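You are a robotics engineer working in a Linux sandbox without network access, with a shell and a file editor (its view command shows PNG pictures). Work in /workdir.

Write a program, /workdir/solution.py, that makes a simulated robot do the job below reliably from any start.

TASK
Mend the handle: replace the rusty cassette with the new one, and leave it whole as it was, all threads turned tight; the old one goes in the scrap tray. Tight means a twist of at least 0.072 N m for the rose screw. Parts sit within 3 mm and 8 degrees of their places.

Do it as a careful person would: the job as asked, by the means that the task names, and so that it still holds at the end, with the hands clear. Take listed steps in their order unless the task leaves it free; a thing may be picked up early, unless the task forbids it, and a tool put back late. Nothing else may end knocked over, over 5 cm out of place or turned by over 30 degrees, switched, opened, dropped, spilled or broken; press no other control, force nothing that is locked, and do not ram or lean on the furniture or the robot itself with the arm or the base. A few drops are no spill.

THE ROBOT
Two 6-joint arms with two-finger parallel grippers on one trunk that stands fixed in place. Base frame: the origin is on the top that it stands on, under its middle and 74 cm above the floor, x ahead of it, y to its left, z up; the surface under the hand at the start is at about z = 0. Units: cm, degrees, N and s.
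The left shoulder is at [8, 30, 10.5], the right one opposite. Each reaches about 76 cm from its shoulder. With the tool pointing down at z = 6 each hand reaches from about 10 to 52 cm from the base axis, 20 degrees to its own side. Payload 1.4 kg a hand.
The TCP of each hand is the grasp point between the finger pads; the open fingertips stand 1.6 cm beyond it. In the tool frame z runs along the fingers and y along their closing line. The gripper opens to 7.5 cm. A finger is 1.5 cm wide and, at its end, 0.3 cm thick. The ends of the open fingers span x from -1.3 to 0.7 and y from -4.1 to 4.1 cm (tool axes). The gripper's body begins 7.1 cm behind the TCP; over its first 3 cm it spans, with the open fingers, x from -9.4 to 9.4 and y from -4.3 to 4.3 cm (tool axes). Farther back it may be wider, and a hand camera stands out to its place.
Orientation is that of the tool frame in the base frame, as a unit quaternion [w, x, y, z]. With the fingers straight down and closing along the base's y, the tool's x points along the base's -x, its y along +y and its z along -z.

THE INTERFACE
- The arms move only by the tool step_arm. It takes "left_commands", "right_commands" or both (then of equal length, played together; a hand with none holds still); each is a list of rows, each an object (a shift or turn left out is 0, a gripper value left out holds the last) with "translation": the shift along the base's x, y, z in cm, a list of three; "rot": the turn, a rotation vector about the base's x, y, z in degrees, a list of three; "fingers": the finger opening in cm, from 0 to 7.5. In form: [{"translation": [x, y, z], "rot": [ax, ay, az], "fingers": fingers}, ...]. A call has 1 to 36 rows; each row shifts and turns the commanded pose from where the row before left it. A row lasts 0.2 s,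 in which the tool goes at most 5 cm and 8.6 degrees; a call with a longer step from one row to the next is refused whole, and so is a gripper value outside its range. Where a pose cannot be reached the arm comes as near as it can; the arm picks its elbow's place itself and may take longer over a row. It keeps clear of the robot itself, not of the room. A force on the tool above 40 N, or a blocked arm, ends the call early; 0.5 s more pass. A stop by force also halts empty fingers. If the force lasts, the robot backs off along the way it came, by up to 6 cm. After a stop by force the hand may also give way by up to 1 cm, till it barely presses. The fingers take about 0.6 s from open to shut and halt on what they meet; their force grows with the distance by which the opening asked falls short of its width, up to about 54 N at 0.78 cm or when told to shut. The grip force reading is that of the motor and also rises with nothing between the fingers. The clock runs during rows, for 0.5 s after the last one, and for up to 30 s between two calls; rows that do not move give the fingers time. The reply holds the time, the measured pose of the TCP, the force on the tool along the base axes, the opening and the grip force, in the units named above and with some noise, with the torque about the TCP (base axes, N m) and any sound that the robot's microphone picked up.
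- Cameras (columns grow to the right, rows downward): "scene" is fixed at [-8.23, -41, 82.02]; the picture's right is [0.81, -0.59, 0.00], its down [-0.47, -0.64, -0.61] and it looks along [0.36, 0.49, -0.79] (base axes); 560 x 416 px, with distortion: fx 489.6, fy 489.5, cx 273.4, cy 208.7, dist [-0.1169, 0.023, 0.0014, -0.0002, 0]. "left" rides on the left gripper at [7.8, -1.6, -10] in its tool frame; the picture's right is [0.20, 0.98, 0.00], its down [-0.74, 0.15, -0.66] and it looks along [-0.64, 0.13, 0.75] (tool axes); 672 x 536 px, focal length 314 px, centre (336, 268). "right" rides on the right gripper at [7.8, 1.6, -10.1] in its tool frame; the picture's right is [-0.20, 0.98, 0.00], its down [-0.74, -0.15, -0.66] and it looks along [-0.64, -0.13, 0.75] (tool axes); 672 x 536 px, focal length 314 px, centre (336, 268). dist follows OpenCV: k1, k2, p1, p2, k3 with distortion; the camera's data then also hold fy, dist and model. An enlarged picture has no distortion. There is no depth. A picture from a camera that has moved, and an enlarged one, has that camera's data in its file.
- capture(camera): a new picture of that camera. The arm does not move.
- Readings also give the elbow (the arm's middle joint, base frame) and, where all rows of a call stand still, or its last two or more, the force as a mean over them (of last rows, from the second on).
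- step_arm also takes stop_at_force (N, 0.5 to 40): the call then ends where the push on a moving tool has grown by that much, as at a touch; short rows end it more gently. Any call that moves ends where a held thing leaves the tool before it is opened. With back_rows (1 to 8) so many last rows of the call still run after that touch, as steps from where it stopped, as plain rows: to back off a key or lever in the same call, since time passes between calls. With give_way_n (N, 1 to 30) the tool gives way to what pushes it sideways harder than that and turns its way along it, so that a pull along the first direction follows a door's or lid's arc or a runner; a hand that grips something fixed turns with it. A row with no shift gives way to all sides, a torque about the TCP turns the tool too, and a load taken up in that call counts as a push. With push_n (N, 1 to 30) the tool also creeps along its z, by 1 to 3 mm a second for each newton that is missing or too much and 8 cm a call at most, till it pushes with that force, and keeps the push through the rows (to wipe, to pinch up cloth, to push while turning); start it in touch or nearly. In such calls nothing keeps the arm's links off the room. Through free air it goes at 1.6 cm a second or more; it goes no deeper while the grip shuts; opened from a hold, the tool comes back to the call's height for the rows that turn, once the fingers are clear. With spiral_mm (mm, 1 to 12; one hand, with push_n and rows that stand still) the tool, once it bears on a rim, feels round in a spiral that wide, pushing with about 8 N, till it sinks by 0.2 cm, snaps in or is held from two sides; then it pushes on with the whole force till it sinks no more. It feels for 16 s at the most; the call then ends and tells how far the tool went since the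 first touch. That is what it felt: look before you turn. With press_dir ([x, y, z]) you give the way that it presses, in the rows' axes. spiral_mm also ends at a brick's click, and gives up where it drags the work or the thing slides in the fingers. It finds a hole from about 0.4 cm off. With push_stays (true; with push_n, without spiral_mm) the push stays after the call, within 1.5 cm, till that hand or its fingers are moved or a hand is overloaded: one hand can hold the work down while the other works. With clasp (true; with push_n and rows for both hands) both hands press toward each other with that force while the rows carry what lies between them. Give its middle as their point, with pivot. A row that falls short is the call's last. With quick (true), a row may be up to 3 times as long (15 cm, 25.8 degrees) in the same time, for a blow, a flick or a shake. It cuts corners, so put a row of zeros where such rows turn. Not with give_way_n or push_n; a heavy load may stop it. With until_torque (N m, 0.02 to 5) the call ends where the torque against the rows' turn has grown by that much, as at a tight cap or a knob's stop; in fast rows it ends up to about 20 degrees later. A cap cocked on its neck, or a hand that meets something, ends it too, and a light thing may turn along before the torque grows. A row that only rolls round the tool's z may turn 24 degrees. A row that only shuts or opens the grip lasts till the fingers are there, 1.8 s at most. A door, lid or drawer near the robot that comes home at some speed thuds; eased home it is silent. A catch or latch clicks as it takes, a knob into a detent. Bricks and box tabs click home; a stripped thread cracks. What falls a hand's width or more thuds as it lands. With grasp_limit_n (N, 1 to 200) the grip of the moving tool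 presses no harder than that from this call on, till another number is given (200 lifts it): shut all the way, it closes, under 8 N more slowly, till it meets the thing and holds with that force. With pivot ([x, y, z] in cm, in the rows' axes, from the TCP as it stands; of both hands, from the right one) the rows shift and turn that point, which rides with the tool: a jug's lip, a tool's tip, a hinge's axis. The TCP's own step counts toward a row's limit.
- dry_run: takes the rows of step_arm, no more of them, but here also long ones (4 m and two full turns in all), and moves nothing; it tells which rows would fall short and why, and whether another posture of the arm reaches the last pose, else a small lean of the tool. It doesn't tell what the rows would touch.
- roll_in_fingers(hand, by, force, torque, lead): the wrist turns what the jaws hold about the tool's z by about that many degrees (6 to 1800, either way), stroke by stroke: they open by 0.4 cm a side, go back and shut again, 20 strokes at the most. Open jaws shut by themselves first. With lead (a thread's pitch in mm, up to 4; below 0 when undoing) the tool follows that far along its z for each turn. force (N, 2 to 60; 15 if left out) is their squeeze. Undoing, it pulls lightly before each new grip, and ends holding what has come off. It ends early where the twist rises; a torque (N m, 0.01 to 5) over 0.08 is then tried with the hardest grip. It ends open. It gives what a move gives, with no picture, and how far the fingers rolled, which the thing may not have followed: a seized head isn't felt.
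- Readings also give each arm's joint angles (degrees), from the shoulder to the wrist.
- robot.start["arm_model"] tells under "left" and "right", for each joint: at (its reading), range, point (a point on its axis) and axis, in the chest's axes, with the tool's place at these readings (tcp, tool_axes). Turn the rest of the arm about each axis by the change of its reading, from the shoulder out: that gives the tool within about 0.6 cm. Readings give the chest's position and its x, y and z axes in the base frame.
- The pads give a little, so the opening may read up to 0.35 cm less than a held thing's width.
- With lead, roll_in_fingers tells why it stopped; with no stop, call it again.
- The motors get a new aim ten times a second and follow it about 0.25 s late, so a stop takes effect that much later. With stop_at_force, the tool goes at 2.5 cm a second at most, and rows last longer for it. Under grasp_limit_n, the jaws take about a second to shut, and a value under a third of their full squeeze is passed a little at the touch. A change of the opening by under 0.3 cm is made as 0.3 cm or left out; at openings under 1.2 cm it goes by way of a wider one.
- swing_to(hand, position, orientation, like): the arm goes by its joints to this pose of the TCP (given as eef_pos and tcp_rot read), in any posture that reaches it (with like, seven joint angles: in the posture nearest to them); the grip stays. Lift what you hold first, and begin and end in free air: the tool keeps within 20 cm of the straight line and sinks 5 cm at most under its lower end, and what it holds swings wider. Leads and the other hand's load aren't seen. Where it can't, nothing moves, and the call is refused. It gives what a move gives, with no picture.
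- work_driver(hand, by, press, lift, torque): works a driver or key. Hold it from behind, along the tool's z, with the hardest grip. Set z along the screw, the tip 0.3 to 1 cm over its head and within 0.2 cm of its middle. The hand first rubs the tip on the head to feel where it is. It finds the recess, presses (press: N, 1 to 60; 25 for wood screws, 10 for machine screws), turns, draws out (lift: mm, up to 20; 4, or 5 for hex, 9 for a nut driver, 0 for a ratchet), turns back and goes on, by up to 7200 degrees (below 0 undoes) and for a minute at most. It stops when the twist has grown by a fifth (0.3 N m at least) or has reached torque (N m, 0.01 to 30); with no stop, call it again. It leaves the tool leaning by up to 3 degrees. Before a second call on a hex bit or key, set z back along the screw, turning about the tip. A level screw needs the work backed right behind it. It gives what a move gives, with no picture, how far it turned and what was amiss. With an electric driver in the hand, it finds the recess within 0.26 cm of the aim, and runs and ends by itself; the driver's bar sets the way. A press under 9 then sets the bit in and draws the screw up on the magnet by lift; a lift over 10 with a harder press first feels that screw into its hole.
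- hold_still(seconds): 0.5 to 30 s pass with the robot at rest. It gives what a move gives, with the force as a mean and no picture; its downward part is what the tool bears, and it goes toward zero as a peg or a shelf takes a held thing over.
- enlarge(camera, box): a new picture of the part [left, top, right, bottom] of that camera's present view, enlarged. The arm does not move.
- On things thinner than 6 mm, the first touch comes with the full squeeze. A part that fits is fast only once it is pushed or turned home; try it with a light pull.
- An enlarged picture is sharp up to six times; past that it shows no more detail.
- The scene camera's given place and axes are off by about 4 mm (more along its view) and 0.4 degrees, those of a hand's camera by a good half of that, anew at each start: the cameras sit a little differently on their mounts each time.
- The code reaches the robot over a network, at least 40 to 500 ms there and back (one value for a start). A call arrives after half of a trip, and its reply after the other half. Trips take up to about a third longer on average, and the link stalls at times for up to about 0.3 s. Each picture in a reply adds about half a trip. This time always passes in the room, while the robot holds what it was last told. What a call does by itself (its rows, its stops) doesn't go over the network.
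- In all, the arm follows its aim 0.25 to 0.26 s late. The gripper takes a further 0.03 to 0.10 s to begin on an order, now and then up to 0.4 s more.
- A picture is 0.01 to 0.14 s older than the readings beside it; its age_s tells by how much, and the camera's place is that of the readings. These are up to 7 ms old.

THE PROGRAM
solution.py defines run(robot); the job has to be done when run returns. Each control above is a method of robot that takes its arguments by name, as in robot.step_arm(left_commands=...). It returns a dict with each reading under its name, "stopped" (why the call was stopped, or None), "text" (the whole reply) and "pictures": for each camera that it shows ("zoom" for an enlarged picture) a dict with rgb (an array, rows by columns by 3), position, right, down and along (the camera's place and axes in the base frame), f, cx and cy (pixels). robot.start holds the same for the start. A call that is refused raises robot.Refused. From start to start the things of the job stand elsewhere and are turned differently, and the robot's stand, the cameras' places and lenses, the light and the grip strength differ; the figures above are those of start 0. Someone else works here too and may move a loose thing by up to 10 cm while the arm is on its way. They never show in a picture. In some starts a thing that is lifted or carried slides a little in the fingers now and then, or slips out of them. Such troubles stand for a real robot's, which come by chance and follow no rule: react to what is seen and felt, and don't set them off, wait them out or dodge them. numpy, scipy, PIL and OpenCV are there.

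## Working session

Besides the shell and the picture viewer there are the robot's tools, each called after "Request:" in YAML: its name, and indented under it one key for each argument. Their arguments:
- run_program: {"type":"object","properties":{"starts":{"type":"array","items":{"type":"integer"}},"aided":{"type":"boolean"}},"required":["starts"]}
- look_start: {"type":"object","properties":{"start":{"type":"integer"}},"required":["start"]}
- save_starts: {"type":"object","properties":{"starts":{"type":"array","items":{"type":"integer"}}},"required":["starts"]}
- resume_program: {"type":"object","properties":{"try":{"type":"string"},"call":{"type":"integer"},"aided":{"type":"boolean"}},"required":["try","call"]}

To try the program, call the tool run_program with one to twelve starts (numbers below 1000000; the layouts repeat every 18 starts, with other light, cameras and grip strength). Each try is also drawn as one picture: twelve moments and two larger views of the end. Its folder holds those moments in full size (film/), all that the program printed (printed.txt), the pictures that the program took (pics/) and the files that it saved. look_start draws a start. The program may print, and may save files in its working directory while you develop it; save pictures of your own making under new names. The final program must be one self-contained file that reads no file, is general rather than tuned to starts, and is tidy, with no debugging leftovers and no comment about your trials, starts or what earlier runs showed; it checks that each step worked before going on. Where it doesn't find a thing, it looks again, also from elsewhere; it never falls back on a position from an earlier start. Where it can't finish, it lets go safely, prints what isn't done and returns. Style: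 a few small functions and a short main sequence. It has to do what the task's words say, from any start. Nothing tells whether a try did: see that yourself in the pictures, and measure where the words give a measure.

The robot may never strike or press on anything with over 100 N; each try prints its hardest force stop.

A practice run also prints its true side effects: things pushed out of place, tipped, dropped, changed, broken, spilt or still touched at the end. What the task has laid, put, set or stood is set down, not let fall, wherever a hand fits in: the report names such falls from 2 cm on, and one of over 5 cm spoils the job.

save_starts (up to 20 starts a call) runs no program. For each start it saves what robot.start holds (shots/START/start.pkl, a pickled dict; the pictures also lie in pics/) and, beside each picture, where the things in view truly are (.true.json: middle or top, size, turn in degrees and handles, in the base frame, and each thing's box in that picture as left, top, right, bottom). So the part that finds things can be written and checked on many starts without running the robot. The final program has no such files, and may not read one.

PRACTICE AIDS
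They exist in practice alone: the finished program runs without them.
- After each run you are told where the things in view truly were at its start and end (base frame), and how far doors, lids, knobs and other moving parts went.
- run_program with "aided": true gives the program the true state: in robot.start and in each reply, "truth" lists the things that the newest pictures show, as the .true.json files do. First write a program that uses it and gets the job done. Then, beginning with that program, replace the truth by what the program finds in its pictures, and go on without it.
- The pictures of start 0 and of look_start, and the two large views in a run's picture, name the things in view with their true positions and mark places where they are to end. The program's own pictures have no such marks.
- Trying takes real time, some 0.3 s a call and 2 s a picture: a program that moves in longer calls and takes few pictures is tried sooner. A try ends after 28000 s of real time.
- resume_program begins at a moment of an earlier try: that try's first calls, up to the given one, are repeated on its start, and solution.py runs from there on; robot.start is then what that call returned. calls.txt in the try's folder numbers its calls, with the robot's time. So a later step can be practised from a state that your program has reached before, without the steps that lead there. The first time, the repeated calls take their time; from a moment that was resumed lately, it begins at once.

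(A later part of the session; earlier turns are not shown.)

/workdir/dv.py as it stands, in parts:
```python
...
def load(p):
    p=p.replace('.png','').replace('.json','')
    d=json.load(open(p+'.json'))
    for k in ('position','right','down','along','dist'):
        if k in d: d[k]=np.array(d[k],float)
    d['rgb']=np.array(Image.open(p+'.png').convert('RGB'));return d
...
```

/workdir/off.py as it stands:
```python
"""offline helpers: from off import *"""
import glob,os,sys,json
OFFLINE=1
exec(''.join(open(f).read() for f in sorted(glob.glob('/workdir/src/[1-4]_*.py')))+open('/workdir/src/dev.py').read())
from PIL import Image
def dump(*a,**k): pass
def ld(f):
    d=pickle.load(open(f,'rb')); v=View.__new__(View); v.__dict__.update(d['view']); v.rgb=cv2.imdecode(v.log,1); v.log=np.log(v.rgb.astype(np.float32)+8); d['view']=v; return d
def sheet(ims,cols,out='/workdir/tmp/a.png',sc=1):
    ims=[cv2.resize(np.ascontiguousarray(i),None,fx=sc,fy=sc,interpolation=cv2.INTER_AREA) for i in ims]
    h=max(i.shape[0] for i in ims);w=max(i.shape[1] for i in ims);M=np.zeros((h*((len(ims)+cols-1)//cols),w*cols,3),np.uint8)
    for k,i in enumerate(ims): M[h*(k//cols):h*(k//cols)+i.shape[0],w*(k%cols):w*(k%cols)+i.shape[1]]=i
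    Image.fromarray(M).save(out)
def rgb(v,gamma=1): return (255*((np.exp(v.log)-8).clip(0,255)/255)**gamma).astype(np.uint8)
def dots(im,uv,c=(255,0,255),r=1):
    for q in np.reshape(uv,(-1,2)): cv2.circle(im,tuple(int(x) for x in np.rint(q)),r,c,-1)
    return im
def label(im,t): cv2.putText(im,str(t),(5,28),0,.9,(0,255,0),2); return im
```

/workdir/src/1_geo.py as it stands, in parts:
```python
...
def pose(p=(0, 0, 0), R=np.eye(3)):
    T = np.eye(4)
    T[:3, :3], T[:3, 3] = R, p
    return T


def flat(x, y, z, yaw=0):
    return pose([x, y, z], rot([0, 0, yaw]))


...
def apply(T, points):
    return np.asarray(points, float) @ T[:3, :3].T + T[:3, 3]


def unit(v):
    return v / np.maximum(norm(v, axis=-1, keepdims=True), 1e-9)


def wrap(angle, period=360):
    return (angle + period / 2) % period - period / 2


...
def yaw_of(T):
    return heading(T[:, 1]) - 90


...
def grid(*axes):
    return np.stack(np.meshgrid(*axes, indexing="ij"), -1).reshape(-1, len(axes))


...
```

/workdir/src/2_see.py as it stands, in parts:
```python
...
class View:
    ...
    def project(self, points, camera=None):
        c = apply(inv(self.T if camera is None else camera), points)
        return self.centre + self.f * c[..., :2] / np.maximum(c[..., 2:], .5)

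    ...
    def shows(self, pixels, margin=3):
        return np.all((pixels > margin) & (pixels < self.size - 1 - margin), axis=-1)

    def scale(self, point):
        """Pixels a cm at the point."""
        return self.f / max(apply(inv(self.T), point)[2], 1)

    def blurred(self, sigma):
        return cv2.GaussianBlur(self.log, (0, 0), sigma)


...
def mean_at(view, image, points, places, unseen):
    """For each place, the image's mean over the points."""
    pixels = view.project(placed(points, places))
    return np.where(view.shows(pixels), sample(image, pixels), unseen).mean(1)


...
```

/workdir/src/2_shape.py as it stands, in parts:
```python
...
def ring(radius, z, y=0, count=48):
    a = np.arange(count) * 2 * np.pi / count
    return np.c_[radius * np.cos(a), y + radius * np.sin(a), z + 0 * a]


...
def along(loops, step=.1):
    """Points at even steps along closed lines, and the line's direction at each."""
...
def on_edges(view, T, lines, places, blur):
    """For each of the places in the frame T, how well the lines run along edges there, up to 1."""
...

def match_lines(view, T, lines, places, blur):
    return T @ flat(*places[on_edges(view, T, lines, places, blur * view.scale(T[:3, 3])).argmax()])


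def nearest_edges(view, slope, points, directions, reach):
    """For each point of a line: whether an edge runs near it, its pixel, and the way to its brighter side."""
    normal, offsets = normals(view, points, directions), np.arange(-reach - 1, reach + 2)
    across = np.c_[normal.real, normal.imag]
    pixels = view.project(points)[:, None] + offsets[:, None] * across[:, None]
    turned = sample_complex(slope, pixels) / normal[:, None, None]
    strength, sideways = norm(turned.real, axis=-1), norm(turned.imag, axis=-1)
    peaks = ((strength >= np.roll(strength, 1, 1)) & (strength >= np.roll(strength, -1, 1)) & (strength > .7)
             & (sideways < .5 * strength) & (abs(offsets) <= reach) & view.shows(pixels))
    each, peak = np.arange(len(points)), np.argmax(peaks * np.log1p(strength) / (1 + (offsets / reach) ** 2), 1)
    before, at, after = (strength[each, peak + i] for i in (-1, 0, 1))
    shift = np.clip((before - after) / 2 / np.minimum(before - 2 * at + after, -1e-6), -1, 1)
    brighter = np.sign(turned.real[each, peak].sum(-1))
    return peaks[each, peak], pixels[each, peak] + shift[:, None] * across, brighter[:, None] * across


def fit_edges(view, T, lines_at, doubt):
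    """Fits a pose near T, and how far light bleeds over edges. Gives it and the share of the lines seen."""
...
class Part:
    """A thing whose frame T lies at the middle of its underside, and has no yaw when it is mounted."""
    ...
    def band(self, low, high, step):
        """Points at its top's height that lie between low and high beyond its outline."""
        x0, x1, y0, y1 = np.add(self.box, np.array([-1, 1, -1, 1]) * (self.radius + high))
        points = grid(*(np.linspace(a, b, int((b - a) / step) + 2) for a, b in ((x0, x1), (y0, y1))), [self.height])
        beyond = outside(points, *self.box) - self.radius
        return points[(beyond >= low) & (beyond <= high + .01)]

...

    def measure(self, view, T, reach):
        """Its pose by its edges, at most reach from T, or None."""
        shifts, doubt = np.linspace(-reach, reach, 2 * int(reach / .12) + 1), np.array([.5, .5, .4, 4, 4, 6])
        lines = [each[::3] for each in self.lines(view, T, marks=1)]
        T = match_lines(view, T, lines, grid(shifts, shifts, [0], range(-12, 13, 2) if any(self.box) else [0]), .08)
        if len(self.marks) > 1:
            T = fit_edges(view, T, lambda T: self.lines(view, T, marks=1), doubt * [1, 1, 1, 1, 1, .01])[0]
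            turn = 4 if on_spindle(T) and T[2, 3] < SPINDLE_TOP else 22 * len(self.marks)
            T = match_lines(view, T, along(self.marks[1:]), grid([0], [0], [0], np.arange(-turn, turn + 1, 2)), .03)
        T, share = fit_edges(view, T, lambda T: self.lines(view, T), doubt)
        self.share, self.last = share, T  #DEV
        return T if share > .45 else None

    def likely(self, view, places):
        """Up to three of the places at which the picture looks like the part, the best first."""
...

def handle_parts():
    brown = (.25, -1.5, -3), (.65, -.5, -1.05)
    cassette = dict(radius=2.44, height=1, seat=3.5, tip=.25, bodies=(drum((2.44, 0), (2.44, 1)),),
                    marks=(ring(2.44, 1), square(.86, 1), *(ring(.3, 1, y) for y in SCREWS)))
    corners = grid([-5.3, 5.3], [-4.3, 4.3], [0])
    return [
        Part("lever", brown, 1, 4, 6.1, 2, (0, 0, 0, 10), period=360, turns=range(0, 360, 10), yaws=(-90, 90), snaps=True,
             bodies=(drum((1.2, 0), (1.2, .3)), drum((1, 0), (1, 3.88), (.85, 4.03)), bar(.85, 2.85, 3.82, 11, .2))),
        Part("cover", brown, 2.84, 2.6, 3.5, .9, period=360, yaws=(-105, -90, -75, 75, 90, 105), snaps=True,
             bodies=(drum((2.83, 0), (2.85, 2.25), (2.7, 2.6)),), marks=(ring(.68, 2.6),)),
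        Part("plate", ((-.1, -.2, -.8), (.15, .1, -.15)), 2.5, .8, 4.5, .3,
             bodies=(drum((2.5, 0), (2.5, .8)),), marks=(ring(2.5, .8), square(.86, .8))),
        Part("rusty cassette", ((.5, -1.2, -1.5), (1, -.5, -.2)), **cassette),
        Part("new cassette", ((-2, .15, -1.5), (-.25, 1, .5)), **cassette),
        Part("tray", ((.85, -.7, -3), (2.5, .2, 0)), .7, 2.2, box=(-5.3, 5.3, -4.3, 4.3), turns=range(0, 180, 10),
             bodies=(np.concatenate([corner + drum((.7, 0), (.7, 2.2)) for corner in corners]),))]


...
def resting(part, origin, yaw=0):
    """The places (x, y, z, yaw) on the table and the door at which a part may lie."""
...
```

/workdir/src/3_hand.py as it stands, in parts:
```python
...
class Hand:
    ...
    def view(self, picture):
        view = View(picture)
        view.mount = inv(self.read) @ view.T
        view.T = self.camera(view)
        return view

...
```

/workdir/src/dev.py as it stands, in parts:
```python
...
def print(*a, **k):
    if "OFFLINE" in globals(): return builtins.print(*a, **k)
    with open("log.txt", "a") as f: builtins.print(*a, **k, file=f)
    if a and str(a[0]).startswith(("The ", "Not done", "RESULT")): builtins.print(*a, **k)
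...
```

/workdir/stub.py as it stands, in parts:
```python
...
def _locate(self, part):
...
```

View /workdir/tmp/a.png

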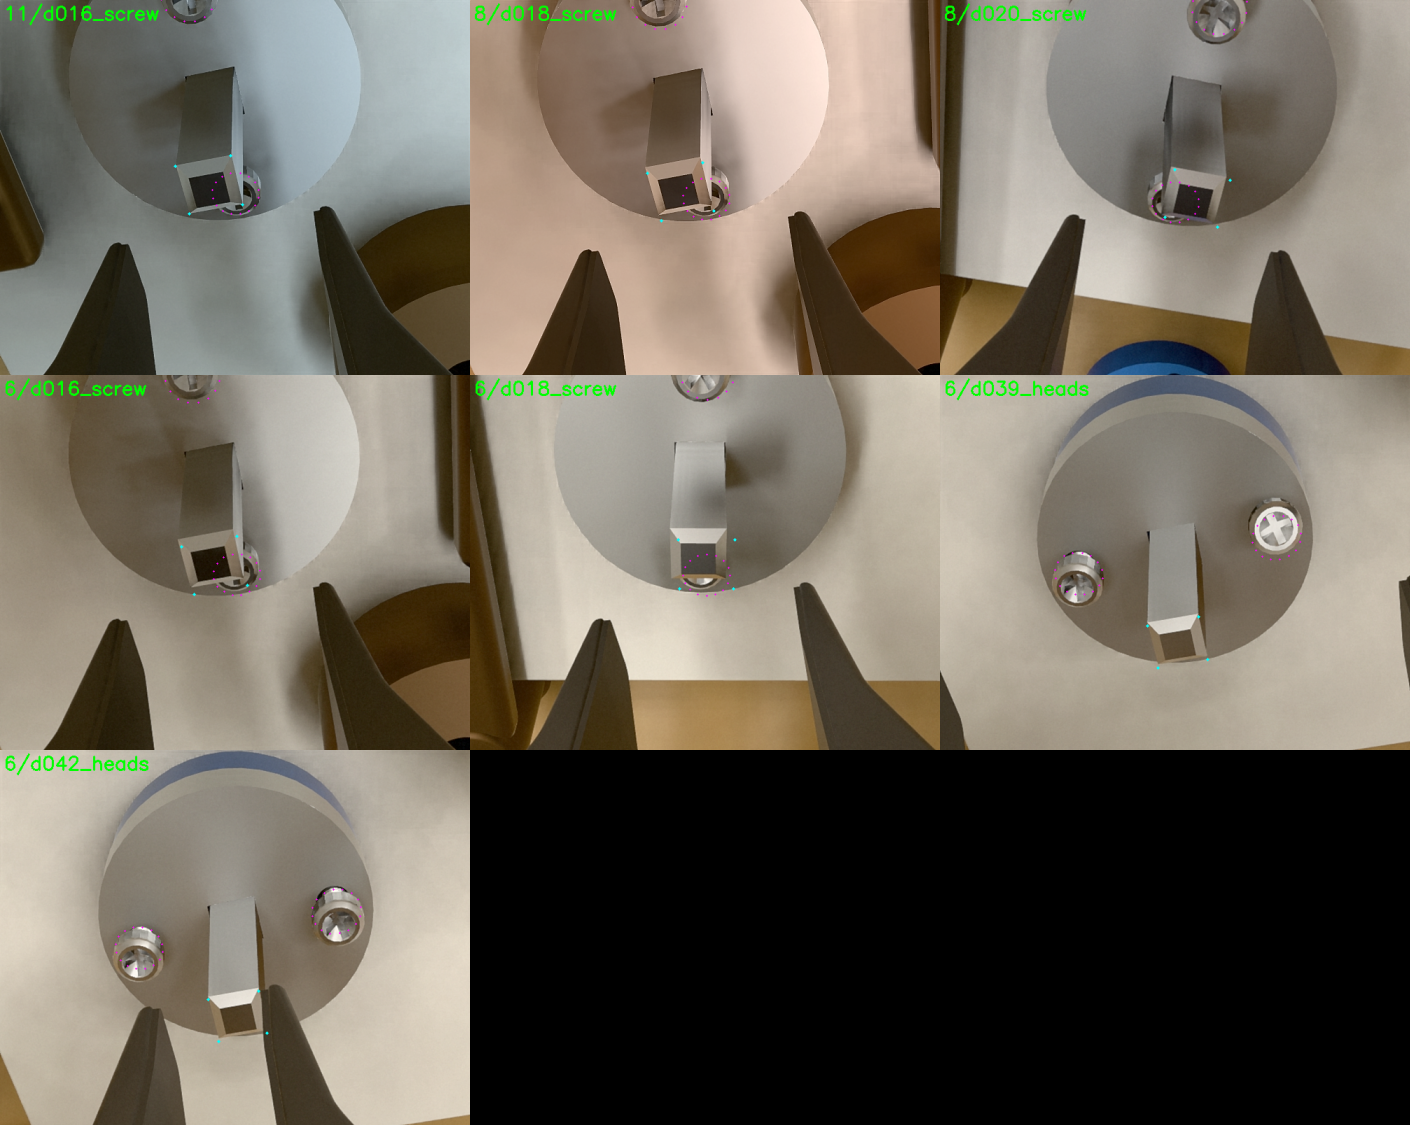

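```bash
cd /workdir
cat > t.py <<'E'
from off import *
P={p.name:p for p in handle_parts()}; ims=[]
for f in sorted(glob.glob('runs/028_start*/d*_wide.pkl')+glob.glob('runs/028_start*/d*_locate.pkl')):
    d=pickle.load(open(f,'rb'))
    if d['part']!='tray' or d['true'] is None: continue
    d=ld(f); v=d['view']; p=P['tray']; R=d['true']
    T=next(p.likely(v,resting(p,d['origin'])),None)
    print(f[9:],d['width'], None if T is None else ((T-R)[:2,3],round(wrap(yaw_of(T)-yaw_of(R),180)),round(p.score,2)))
    im=rgb(v,.7); dots(im,v.project(apply(R,along([grid([-6,6],[-5,5],[2.2])[[0,1,3,2]]],.5)[0])),(0,255,255))
    ims.append(label(im,f[14:-4]))
sheet(ims[::max(1,len(ims)//12)][:12],4,sc=.55)
E
OMP_NUM_THREADS=1 python3 t.py
```

```text
start1/d008_wide.pkl 7.5 (array([-0.4,  0.1]), -4, np.float32(0.82))
start1/d009_locate.pkl 7.5 (array([-0.4,  0.1]), -4, np.float32(0.76))
start1/d010_locate.pkl 7.5 (array([-0.4,  0.1]), -4, np.float32(0.77))
start1/d011_locate.pkl 7.5 (array([-0.4,  0.1]), -4, np.float32(0.74))
start1/d013_wide.pkl 7.5 (array([-0.4,  0.1]), 6, np.float32(0.76))
start1/d014_locate.pkl 7.5 (array([-1.2, -0.7]), 86, np.float32(0.74))
start10/d008_wide.pkl 7.5 (array([-0.1, -0.6]), -1, np.float32(0.8))
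start10/d009_locate.pkl 7.5 (array([-0.1, -0.6]), -1, np.float32(0.78))
start10/d025_locate.pkl 4.72 (array([-2.5, -1.4]), 89, np.float32(0.37))
start11/d008_wide.pkl 7.5 (array([-0.7,  0.9]), 0, np.float32(0.88))
start11/d009_locate.pkl 7.5 (array([-0.7,  0.9]), 0, np.float32(0.83))
start12/d009_wide.pkl 7.49 (array([0.4, 0.6]), -90, np.float32(0.8))
start12/d010_locate.pkl 7.49 (array([0.4, 0.6]), -90, np.float32(0.81))
start14/d008_wide.pkl 7.5 (array([-0.1,  0.3]), -3, np.float32(0.84))
start14/d009_locate.pkl 7.5 (array([-0.1,  0.3]), -3, np.float32(0.88))
start14/d010_locate.pkl 7.5 (array([-0.1,  0.3]), -3, np.float32(0.84))
start14/d011_locate.pkl 7.5 (array([-0.1,  0.3]), -3, np.float32(0.83))
start14/d013_wide.pkl 7.5 (array([-0.9,  1.9]), -3, np.float32(0.77))
start14/d014_locate.pkl 7.5 (array([-0.9,  1.9]), -3, np.float32(0.79))
start14/d030_locate.pkl 4.7 (array([-0.1,  0.3]), -3, np.float32(0.55))
start16/d009_wide.pkl 7.5 (array([-0.8, -0.3]), 4, np.float32(0.9))
start16/d010_locate.pkl 7.5 (array([-0.8, -0.3]), 4, np.float32(0.9))
start16/d026_locate.pkl 4.73 (array([ 0. , -0.3]), -6, np.float32(0.6))
start17/d007_wide.pkl 7.5 (array([-1.5, -0.8]), -2, np.float32(0.63))
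start17/d008_locate.pkl 7.5 (array([-1.5, -0.8]), -2, np.float32(0.61))
start17/d027_locate.pkl 4.74 (array([-0.7, -0. ]), -2, np.float32(0.65))
start2/d008_wide.pkl 7.5 (array([-0.5, -0.6]), 2, np.float32(0.89))
start2/d009_locate.pkl 7.5 (array([-0.5, -0.6]), 2, np.float32(0.91))
start2/d028_locate.pkl 4.74 (array([-0.5, -0.6]), -8, np.float32(0.59))
start5/d007_wide.pkl 7.49 None
start5/d008_wide.pkl 7.49 None
start5/d009_wide.pkl 7.49 None
start5/d010_wide.pkl 7.49 None
start5/d011_wide.pkl 7.49 None
start5/d012_wide.pkl 7.49 None
start5/d013_wide.pkl 7.49 None
start5/d014_wide.pkl 7.49 None
start5/d015_wide.pkl 7.49 None
start5/d016_wide.pkl 7.49 None
start5/d017_wide.pkl 7.49 (array([0. , 0.1]), -5, np.float32(0.42))
start5/d018_locate.pkl 7.49 None
start5/d019_wide.pkl 7.49 (array([-0.8,  0.1]), 85, np.float32(0.46))
start5/d020_locate.pkl 7.49 (array([-0.8,  0.1]), -85, np.float32(0.4))
start5/d022_wide.pkl 7.49 None
start5/d024_wide.pkl 7.49 None
start5/d026_wide.pkl 7.49 None
start5/d028_wide.pkl 7.49 None
start5/d030_wide.pkl 7.49 None
start5/d031_wide.pkl 7.49 None
start6/d007_wide.pkl 7.49 None
start6/d008_wide.pkl 7.49 (array([-0.1,  0.2]), 4, np.float32(0.42))
start6/d009_locate.pkl 7.49 (array([-1.7, -1.4]), 4, np.float32(0.4))
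start6/d025_locate.pkl 4.72 (array([-0.9,  2.6]), 4, np.float32(0.37))
start6/d026_wide.pkl 4.72 None
start6/d027_wide.pkl 4.72 None
start6/d028_wide.pkl 4.72 None
start6/d029_wide.pkl 4.72 None
start6/d030_locate.pkl 4.72 None
start8/d009_wide.pkl 7.5 (array([-1.2,  1.3]), -3, np.float32(0.82))
start8/d010_locate.pkl 7.5 (array([-1.2, -0.3]), -3, np.float32(0.8))
start9/d007_wide.pkl 7.5 None
start9/d008_wide.pkl 7.5 (array([-0.4,  0.1]), 6, np.float32(0.83))
start9/d009_locate.pkl 7.5 (array([-0.4,  0.1]), -4, np.float32(0.78))
start9/d025_locate.pkl 4.74 (array([0.4, 0.9]), -4, np.float32(0.42))
start9/d027_locate.pkl 4.74 (array([-2.8, -2.3]), 46, np.float32(0.47))
```

View /workdir/tmp/a.png

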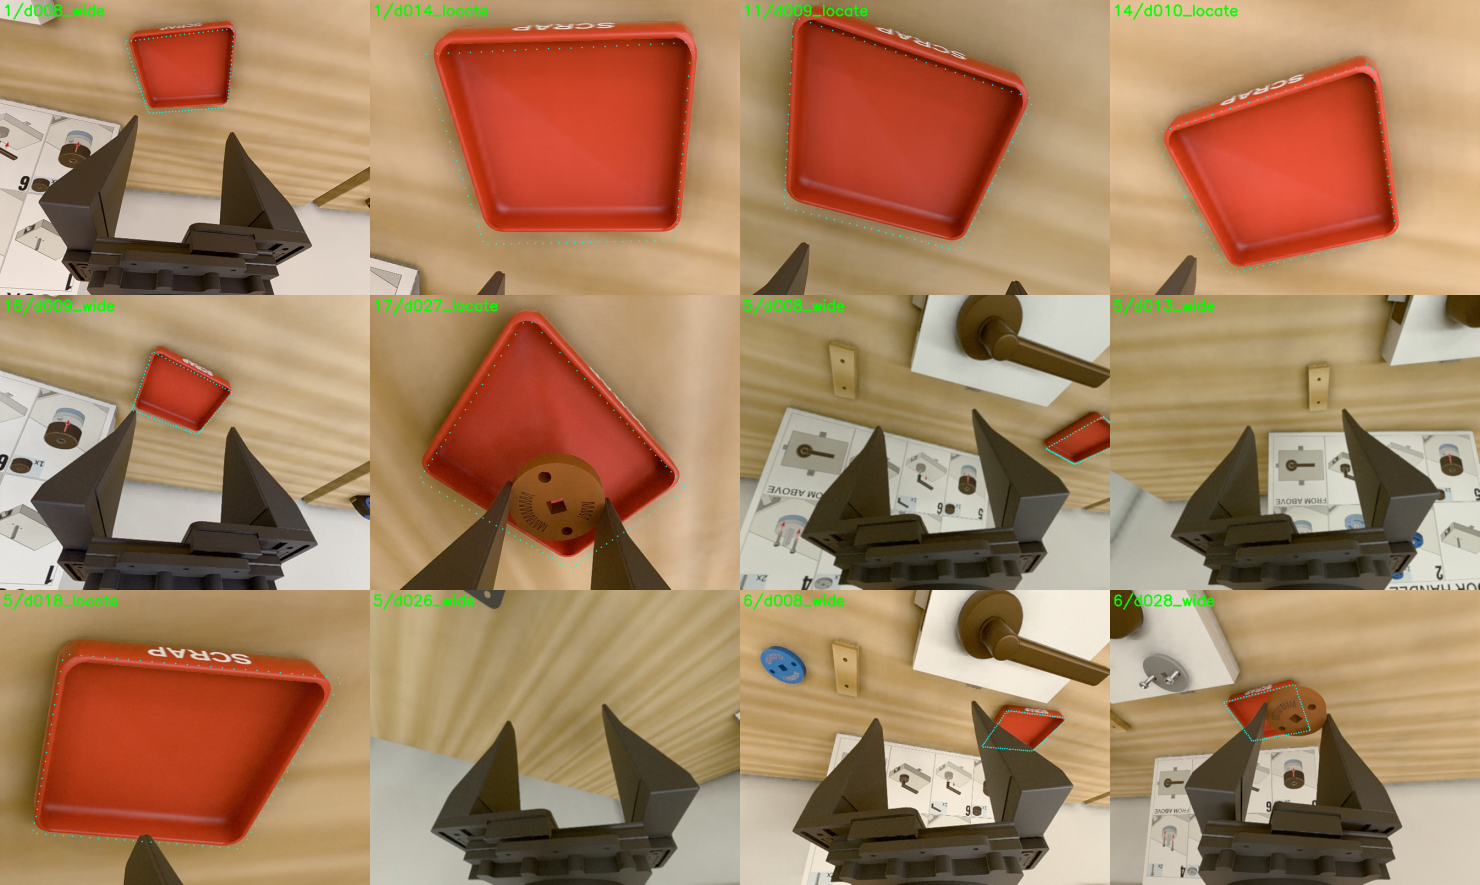

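```bash
cd /workdir; cat > t.py <<'E'
from off import *
ims=[]
for f in sorted(glob.glob('runs/028_start*/d*_heads.pkl'))[::2]:
    d=ld(f); v=d['view']; S=[t for t in pickle.load(open(os.path.dirname(f)+'/start.pkl','rb'))['truth'] if t['name']=='rose cover'][0]['centre']
    for t in d['truth']:
        if t['name']=='rose screw' and t['tilt']<3:
            c=np.r_[np.array(t['centre'][:2])-S[:2],t['foot_top_z'][1]]
            u=v.project(c); s=v.scale(c)*.9
            M=np.array([[120/s,0,120-u[0]*120/s],[0,120/s,120-u[1]*120/s]])
            im=cv2.warpAffine(rgb(v,.8),M,(240,240),flags=cv2.INTER_CUBIC)
            if len(ims)%2:
                for r,z,col in((.435,-.4,(255,0,255)),(.435,-.1,(0,255,0)),(.35,0,(0,255,255))): dots(im,(v.project(c+ring(r,z,0,24))-u)*120/s+120,col)
            ims.append(im)
print(len(ims)); sheet(ims[:24],6)
E
OMP_NUM_THREADS=1 python3 t.py
```

```text
20
```

View /workdir/tmp/a.png

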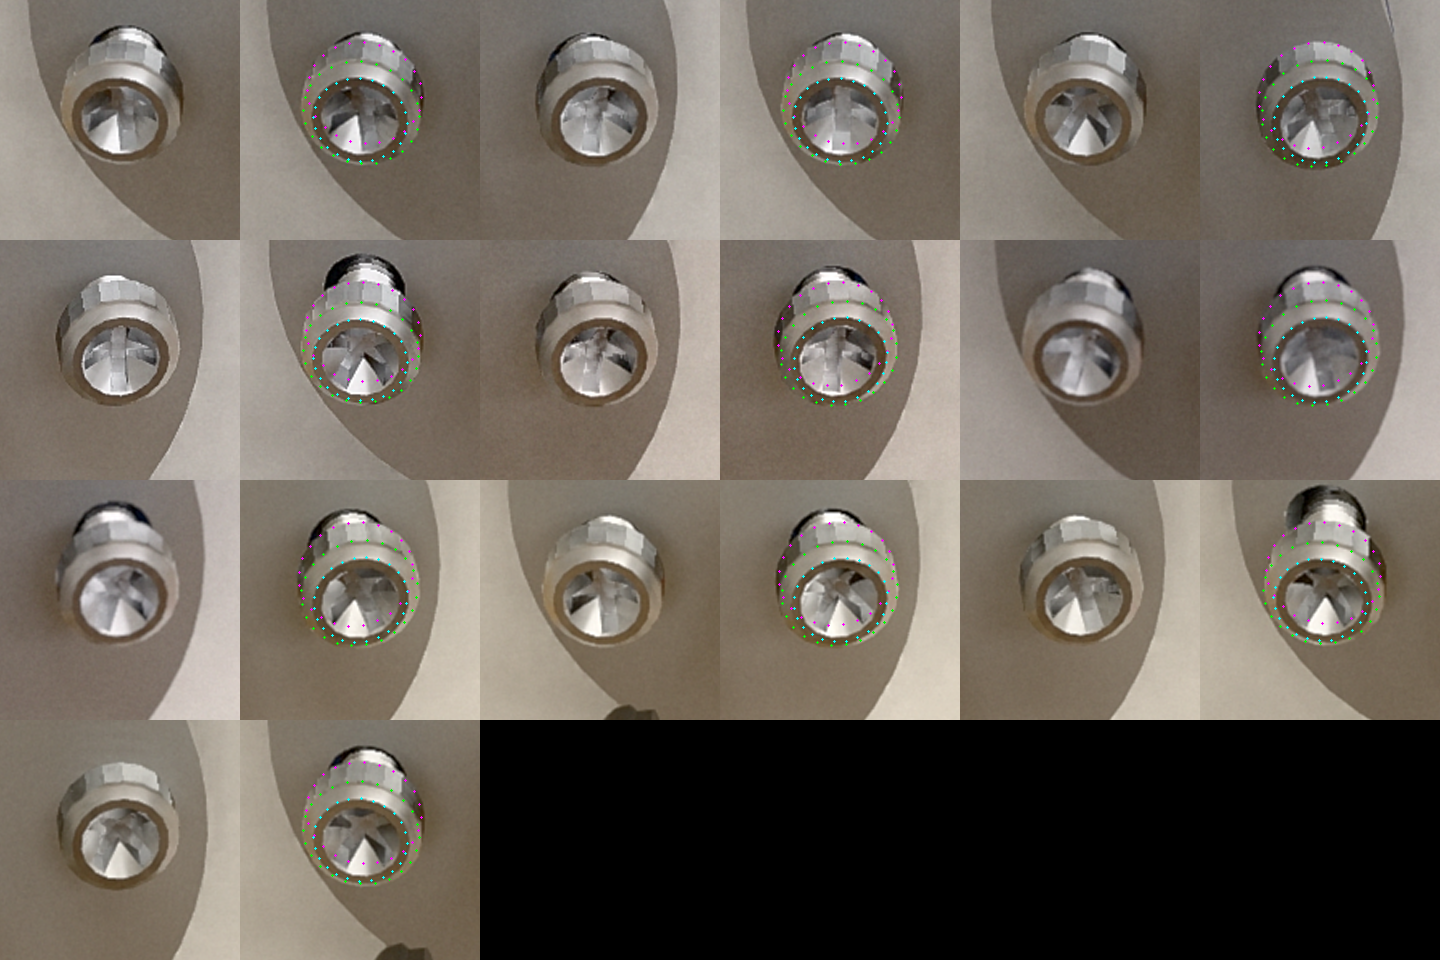

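```bash
cd /workdir; cp -r src src_bak2; python3 - <<'E'
s=open('src/2_shape.py').read()
a=s.index('def match_lines'); b=s.index('def nearest_edges')
s=s[:a]+'''def peaks(places, score, apart, least):
    """Up to three of the places that score best and lie apart, as poses."""
    for _ in range(3):
        if score.max() > least:
            best = places[score.argmax()]
            peaks.score = score.max()  #DEV
            yield flat(*best)
            score = np.where(norm(places[:, :2] - best[:2], axis=1) < apart, -1, score)


def matches(view, T, lines, places, blur, least=-1):
    """The poses near T at which the lines run best along edges."""
    score = on_edges(view, T, lines, places, blur * view.scale(T[:3, 3]))
    return (T @ place for place in peaks(places, score, .25, least))


'''+s[b:]
s=s.replace('''    peaks = ((strength >= np.roll(strength, 1, 1)) & (strength >= np.roll(strength, -1, 1)) & (strength > .7)
             & (sideways < .5 * strength) & (abs(offsets) <= reach) & view.shows(pixels))
    each, peak = np.arange(len(points)), np.argmax(peaks * np.log1p(strength) / (1 + (offsets / reach) ** 2), 1)''','''    crests = ((strength >= np.roll(strength, 1, 1)) & (strength >= np.roll(strength, -1, 1)) & (strength > .7)
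              & (sideways < .5 * strength) & (abs(offsets) <= reach) & view.shows(pixels))
    each, peak = np.arange(len(points)), np.argmax(crests * np.log1p(strength) / (1 + (offsets / reach) ** 2), 1)''').replace("return peaks[each, peak], pixels","return crests[each, peak], pixels")
a=s.index('    def measure'); b=s.index('def handle_parts')
s=s[:a]+'''    def measure(self, view, T, reach, turn):
        """Its pose by its edges, at most reach and turn from T, or None."""
        shifts, doubt = np.linspace(-reach, reach, 2 * int(reach / .12) + 1), np.array([.5, .5, .4, 4, 4, 6])
        lines, fits = [each[::3] for each in self.lines(view, T, marks=1 if turn > 15 else None)], []
        for T in matches(view, T, lines, grid(shifts, shifts, [0], range(-12, 13, 2) if any(self.box) else [0]), .08):
            if len(self.marks) > 1:
                T = fit_edges(view, T, lambda T: self.lines(view, T, marks=1), doubt * [1, 1, 1, 1, 1, .01])[0]
                T = next(matches(view, T, along(self.marks[1:]), grid([0], [0], [0], range(-turn, turn + 1, 2)), .03))
            fits.append(fit_edges(view, T, lambda T: self.lines(view, T), doubt))
            if fits[-1][1] > .8:
                break
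        T, share = max(fits, key=lambda fit: fit[1])
        self.share, self.last = share, T  #DEV
        return T if share > .45 else None

    def alike(self, view):
        """How like the part's colour each pixel is, up to 1."""
        image = view.blurred(.8)
        colours = np.dstack([image[..., [0, 2]] - image[..., 1:2], image[..., 1] - np.percentile(image[..., 1], 60)])
        return np.exp(-norm((colours - np.clip(colours, *self.colours)) / [.1, .1, .2], axis=-1) ** 2).astype(np.float32)

    def likely(self, view, places):
        """The places at which the picture looks like the part, the best first."""
        alike, step = self.alike(view), 1.6 if self.box[0] else .8
        places = places[view.shows(view.project(places[:, :3])) & (unit(view.T[:3, 3] - places[:, :3])[:, 2] > .55)]
        within = mean_at(view, alike, self.band(-9, -.3, step), places, .3) if len(places) else np.zeros(0)
        places, within = places[within > .4], within[within > .4]
        if not len(places):
            return []
        score = within - mean_at(view, alike, self.band(.8, 1.9, step), places, .1)
        if not any(self.box):
            score += on_edges(view, np.eye(4), along([ring(self.radius, self.height)], .4), places, 2)
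        return list(peaks(places, score, 2, .35))


class Tray(Part):
    def measure(self, view, T, reach, turn):
        """Its pose by the ground over which its colour is seen both at the floor and at the rim, or None."""
        ground = grid(*[np.arange(-10, 10, .2)] * 2, [0], [0]) + [*T[:2, 3], 0, 0]
        covered = mean_at(view, self.alike(view), grid([0], [0], [0, self.height]), ground, 0) > .75
        covered = ndimage.binary_opening(covered.reshape(100, 100), iterations=2).ravel()
        if covered.sum() < 1200:
            return None
        centre, sides, yaw = cv2.minAreaRect(ground[covered, :2].astype(np.float32))
        self.share = sides  #DEV
        if abs(np.sort(sides) - [10, 12]).max() < 2.5:
            return flat(*centre, 0, yaw + 90 * (sides[1] > sides[0]))


def screw_head(view, T):
    """Where the top of a screw's head truly is that should be at T, or None."""
    places = grid(np.arange(-1.8, 1.8, .025), np.arange(-.5, .5, .025), [0], [0])
    return next((T[:3, 3] for T in matches(view, T, along([ring(.29, 0), ring(.36, 0)], .06), places, .015, .3)), None)


'''+s[b:]
s=s.replace('''Part("tray", ((.85, -.7, -3), (2.5, .2, 0)), .7''','''Tray("tray", ((.9, -1.3, -3), (2.5, .3, 1)), .7''')
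open('src/2_shape.py','w').write(s)
E
cat > t.py <<'E'
from off import *
P={p.name:p for p in handle_parts()}; ims=[]
for f in sorted(glob.glob('runs/028_start*/d*_wide.pkl')+glob.glob('runs/028_start*/d*_locate.pkl')):
    d=pickle.load(open(f,'rb'))
    if d['part']!='tray' or d['true'] is None: continue
    d=ld(f); v=d['view']; p=P['tray']; R=d['true']; p.share=[0]
    T=(p.likely(v,resting(p,d['origin']))+[None])[0] if 'wide' in f else d['T']
    F=None if T is None else p.measure(v,T,1,90)
    print(f[14:-4],d['width'], T is not None, None if F is None else ((F-R)[:2,3],round(wrap(yaw_of(F)-yaw_of(R),180))), np.round(p.share,1), end=' | ')
E
OMP_NUM_THREADS=1 python3 t.py | sed 's/array//g'
cat > t2.py <<'E'
from off import *
for f in sorted(glob.glob('runs/028_start*/d*_heads.pkl')):
    d=ld(f); v=d['view']; S=[t for t in pickle.load(open(os.path.dirname(f)+'/start.pkl','rb'))['truth'] if t['name']=='rose cover'][0]['centre']
    print(f[14:-10],end=' ')
    for t in sorted([t for t in d['truth'] if t['name']=='rose screw'],key=lambda t:-t['centre'][1]):
        c=np.array(t['centre'][:2])-S[:2]; y=1.8*np.sign(c[1]); peaks.score=0
        h=screw_head(v,pose([0,y,6.2]))
        print('|',c.round(1),t['tilt'],t['foot_top_z'],'->',None if h is None else (h[:2]-[0,y]),round(float(peaks.score),2),end=' ')
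    print()
E
OMP_NUM_THREADS=1 python3 t2.py
```

```text
1/d008_wide 7.5 True (([-0.51,  0.18]), -1) [ 9.6 11.8] | 1/d009_locate 7.5 True (([-0.53,  0.18]), -1) [ 9.6 11.8] | 1/d010_locate 7.5 True (([-0.52,  0.18]), -1) [ 9.6 11.8] | 1/d011_locate 7.5 True (([-0.52,  0.18]), -1) [ 9.6 11.8] | 1/d013_wide 7.5 True (([-0.6 ,  0.22]), -1) [ 9.7 11.8] | 1/d014_locate 7.5 True (([-0.62,  0.22]), -1) [ 9.6 11.8] | 10/d008_wide 7.5 True (([-0.39,  0.32]), 0) [ 9.5 11.6] | 10/d009_locate 7.5 True (([-0.38,  0.31]), 0) [ 9.5 11.6] | 10/d025_locate 4.72 True (([-0.71,  0.2 ]), 0) [ 9.3 11.4] | 11/d008_wide 7.5 True (([-0.4, -0.1]), 0) [11.6  9.4] | 11/d009_locate 7.5 True (([-0.4, -0.1]), 0) [11.6  9.4] | 12/d009_wide 7.49 True (([0. , 0.2]), 0) [11.6  9.6] | 12/d010_locate 7.49 True (([0. , 0.2]), 0) [11.6  9.6] | 14/d008_wide 7.5 True (([-0.2 ,  0.35]), 0) [ 9.6 11.8] | 14/d009_locate 7.5 True (([-0.18,  0.34]), 0) [ 9.6 11.8] | 14/d010_locate 7.5 True (([-0.17,  0.35]), 0) [ 9.6 11.8] | 14/d011_locate 7.5 True (([-0.18,  0.35]), 0) [ 9.6 11.8] | 14/d013_wide 7.5 True (([-0.33,  0.45]), 0) [ 9.5 11.6] | 14/d014_locate 7.5 True (([-0.33,  0.45]), 0) [ 9.5 11.6] | 14/d030_locate 4.7 True (([-0.16,  0.2 ]), 0) [ 9.6 11.7] | 16/d009_wide 7.5 True (([-0.47,  0.12]), 0) [11.8  9.5] | 16/d010_locate 7.5 True (([-0.45,  0.11]), 0) [11.8  9.5] | 16/d026_locate 4.73 True (([-0.12,  0.15]), 0) [11.7  9.7] | 17/d007_wide 7.5 True (([-0.01, -0.13]), 0) [ 9.6 11.5] | 17/d008_locate 7.5 True (([-0.  , -0.15]), 0) [ 9.6 11.6] | 17/d027_locate 4.74 True (([-0.07, -0.78]), 0) [ 9.6 11.7] | 2/d008_wide 7.5 True (([0.11, 0.03]), 0) [ 9.6 11.8] | 2/d009_locate 7.5 True (([0.06, 0.05]), 0) [ 9.6 11.8] | 2/d028_locate 4.74 True (([-0.5, -0.1]), 0) [ 9.3 11.3] | 5/d007_wide 7.49 False None [0] | 5/d008_wide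 7.49 True (([-0.1 , -0.37]), 0) [10.2  9.6] | 5/d009_wide 7.49 True (([ 0.05, -0.02]), -1) [11.   9.3] | 5/d010_wide 7.49 True None [0] | 5/d011_wide 7.49 False None [0] | 5/d012_wide 7.49 False None [0] | 5/d013_wide 7.49 False None [0] | 5/d014_wide 7.49 False None [0] | 5/d015_wide 7.49 False None [0] | 5/d016_wide 7.49 True None [9.  9.4] | 5/d017_wide 7.49 True (([ 0.03, -0.06]), 0) [11.7  9.5] | 5/d018_locate 7.49 True (([ 0.04, -0.04]), 0) [11.7  9.6] | 5/d019_wide 7.49 True (([0.14, 0.06]), 0) [11.7  9.3] | 5/d020_locate 7.49 True (([0.19, 0.05]), 0) [11.7  9.4] | 5/d022_wide 7.49 False None [0] | 5/d024_wide 7.49 False None [0] | 5/d026_wide 7.49 False None [0] | 5/d028_wide 7.49 True (([-0.19,  0.04]), 0) [11.7  9.2] | 5/d030_wide 7.49 True (([-0.13, -0.13]), -1) [11.8  9.4] | 5/d031_wide 7.49 True None [7.4 9.1] | 6/d007_wide 7.49 True None [0] | 6/d008_wide 7.49 True (([-0.27,  0.07]), -1) [ 8.5 11.4] | 6/d009_locate 7.49 True (([-0.25,  0.09]), 0) [ 8.7 11.5] | 6/d025_locate 4.72 True (([-0.35, -0.01]), 0) [ 9.3 11.5] | 6/d026_wide 4.72 True (([-0.42, -0.03]), 0) [ 9.3 11.5] | 6/d027_wide 4.72 True (([0.02, 0.04]), 0) [ 9.5 11.8] | 6/d028_wide 4.72 False None [0] | 6/d029_wide 4.72 True (([ 0.03, -0.08]), 0) [ 9.4 11.8] | 6/d030_locate 4.72 True (([ 0.05, -0.06]), 0) [ 9.4 11.9] | 8/d009_wide 7.5 True (([-1.1 ,  0.14]), 0) [11.6  9.4] | 8/d010_locate 7.5 True (([-1.11,  0.15]), -1) [11.6  9.4] | 9/d007_wide 7.5 False None [0] | 9/d008_wide 7.5 True (([0.1, 0.2]), -1) [11.4  9.7] | 9/d009_locate 7.5 True (([0.07, 0.2 ]), 0) [11.4  9.9] | 9/d025_locate 4.74 True (([-0.01, -0.43]), 2) [11.7  9. ] | 9/d027_locate 4.74 True (([-0.01, -0.55]), 1) [11.8  9.1] | 10/d034 | [0.1 1.8] 14 [3.4, 6.4] -> [0.6  0.03] 0.47 | [ 0.  -1.8] 0 [3.3, 6.2] -> [-0.  0.] 0.81 
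10/d037 | [0.  1.8] 0 [3.3, 6.2] -> [-0.  0.] 0.82 | [ 0.  -1.8] 0 [3.3, 6.2] -> [-0.  0.] 0.75 
10/d044 | [0.5 1.7] 31 [4.1, 7.2] -> None 0.0 | [ 0.  -1.8] 0 [3.3, 6.2] -> [-0.  0.] 0.78 
10/d047 | [-0.2  1.8] 15 [3.3, 6.5] -> [-0.5   0.23] 0.67 | [ 0.  -1.8] 0 [3.3, 6.2] -> [-0.  0.] 0.71 
10/d061 | [0.  1.8] 0 [3.3, 6.2] -> [-0.  0.] 0.81 | [ 0.  -1.8] 0 [3.3, 6.2] -> [-0.  0.] 0.78 
10/d068 | [0.2 1.7] 5 [3.3, 6.3] -> [ 0.35 -0.07] 0.75 | [ 0.2 -1.8] 10 [3.2, 6.3] -> [ 0.42 -0.1 ] 0.56 
10/d071 | [0.2 1.7] 5 [3.3, 6.3] -> [ 0.35 -0.05] 0.73 | [ 0.  -1.8] 0 [3.3, 6.2] -> [0.02 0.03] 0.73 
10/d082 | [0.  1.8] 0 [3.3, 6.2] -> [-0.  0.] 0.77 
10/d085 | [0.  1.8] 0 [2.8, 5.7] -> [-0.23 -0.02] 0.78 
14/d040 | [0.1 1.8] 12 [3.4, 6.4] -> [ 0.55 -0.05] 0.51 | [-0.2 -1.5] 19 [4.3, 7.4] -> [0.45 0.48] 0.52 
14/d045 | [0.  1.8] 0 [3.3, 6.2] -> [-0.  0.] 0.8 | [ 0.  -1.8] 0 [3.3, 6.2] -> [0.02 0.  ] 0.73 
14/d067 
14/d074 
14/d081 
14/d088 
16/d043 | [-0.2  1.9] 19 [3.4, 6.4] -> [-0.53  0.33] 0.76 | [ 0.  -1.8] 0 [3.3, 6.2] -> [0.02 0.  ] 0.83 
17/d036 | [0.  1.8] 0 [3.3, 6.2] -> [-0.  0.] 0.75 | [ 0.  -1.9] 3 [3.5, 6.4] -> [ 0.17 -0.12] 0.74 
17/d039 | [0.  1.8] 0 [3.3, 6.2] -> [0.02 0.03] 0.79 | [-0.2 -1.8] 16 [3.3, 6.5] -> [-0.5  -0.15] 0.39 
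17/d046 | [0.  1.8] 0 [3.3, 6.2] -> [-0.   -0.02] 0.77 | [-2.5 -5.3] 83 [3.0, 4.6] -> [-0.53  0.2 ] 0.5 
17/d049 | [0.  1.8] 0 [3.3, 6.2] -> [-0.  0.] 0.78 | [-2.5 -5.3] 83 [3.0, 4.6] -> [-0.5   0.23] 0.5 
17/d056 | [-0.1  1.9] 18 [3.4, 6.4] -> [-0.45  0.3 ] 0.7 | [-2.5 -5.3] 83 [3.0, 4.6] -> [-0.45  0.23] 0.5 
17/d061 | [-0.1  1.9] 18 [3.4, 6.4] -> [-0.48  0.33] 0.72 | [-2.5 -5.3] 83 [3.0, 4.6] -> [-0.45  0.23] 0.49 
17/d072 | [-0.1  1.9] 15 [3.4, 6.5] -> [-0.35  0.3 ] 0.51 | [-2.5 -5.3] 83 [3.0, 4.6] -> [-0.4   0.18] 0.51 
17/d077 | [-0.1  1.8] 14 [3.4, 6.5] -> [-0.35  0.23] 0.55 | [-2.5 -5.3] 83 [3.0, 4.6] -> [-0.4   0.23] 0.49 
17/d084 | [-0.2  1.8] 17 [3.3, 6.4] -> [-0.65  0.03] 0.7 | [-2.5 -5.3] 83 [3.0, 4.6] -> [-0.38  0.15] 0.52 
17/d087 | [0.  1.8] 0 [2.8, 5.7] -> [-0.23 -0.02] 0.74 | [-2.5 -5.3] 83 [3.0, 4.6] -> [-0.35  0.13] 0.53 
2/d041 | [0.2 1.7] 5 [3.3, 6.2] -> [ 0.3  -0.12] 0.69 | [ 0.  -1.8] 0 [3.3, 6.2] -> [0.02 0.  ] 0.8 
2/d048 | [-0.2  1.8] 13 [3.3, 6.4] -> [-0.45  0.  ] 0.53 | [ 0.1 -1.8] 11 [3.4, 6.4] -> [ 0.52 -0.05] 0.58 
2/d053 | [0.  1.9] 14 [3.4, 6.5] -> [-0.25  0.3 ] 0.45 
2/d060 | [0.5 1.8] 33 [4.1, 7.3] -> [ 1.67 -0.05] 0.33 
2/d063 | [0.  1.8] 0 [3.3, 6.2] -> [-0.  0.] 0.82 
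2/d070 | [0.5 2.1] 38 [4.2, 7.2] -> None 0.0 
2/d073 | [0.  1.8] 0 [3.3, 6.2] -> [-0.  0.] 0.84 
6/d039 | [-0.1  1.7] 18 [3.4, 6.5] -> [-0.45  0.  ] 0.72 | [ 0.  -1.8] 0 [3.3, 6.2] -> [-0.  0.] 0.82 
6/d042 | [0.  1.8] 0 [3.3, 6.2] -> [0.02 0.  ] 0.82 | [ 0.  -1.8] 0 [3.3, 6.2] -> [0.02 0.  ] 0.81 
6/d049 | [0.  1.8] 0 [3.3, 6.2] -> [-0.    0.03] 0.81 | [ 0.  -1.8] 0 [3.3, 6.2] -> [-0.    0.03] 0.81 
6/d056 | [0.  1.8] 0 [3.3, 6.2] -> [0.02 0.  ] 0.79 | [-0.2 -1.9] 16 [3.3, 6.5] -> [-0.45 -0.3 ] 0.49 
6/d059 | [0.  1.8] 0 [3.3, 6.2] -> [0.02 0.  ] 0.78 | [ 0.  -1.8] 0 [3.3, 6.2] -> [0.02 0.  ] 0.79 
6/d074 | [0.  1.8] 0 [3.3, 6.2] -> [-0.    0.03] 0.82 | [ 0.  -1.8] 0 [3.3, 6.2] -> [-0.    0.03] 0.77 
6/d081 | [0.  1.8] 0 [3.3, 6.2] -> [-0.   -0.02] 0.81 | [ 0.  -1.8] 0 [3.3, 6.2] -> [-0.   -0.02] 0.83 
6/d084 | [0.  1.8] 0 [2.8, 5.7] -> [-0.23 -0.02] 0.81 | [ 0.  -1.8] 0 [3.3, 6.2] -> [0.02 0.  ] 0.8 
6/d087 | [0.  1.8] 0 [2.8, 5.7] -> [-0.25  0.  ] 0.75 | [ 0.  -1.8] 0 [2.8, 5.7] -> [-0.23  0.1 ] 0.78 
```

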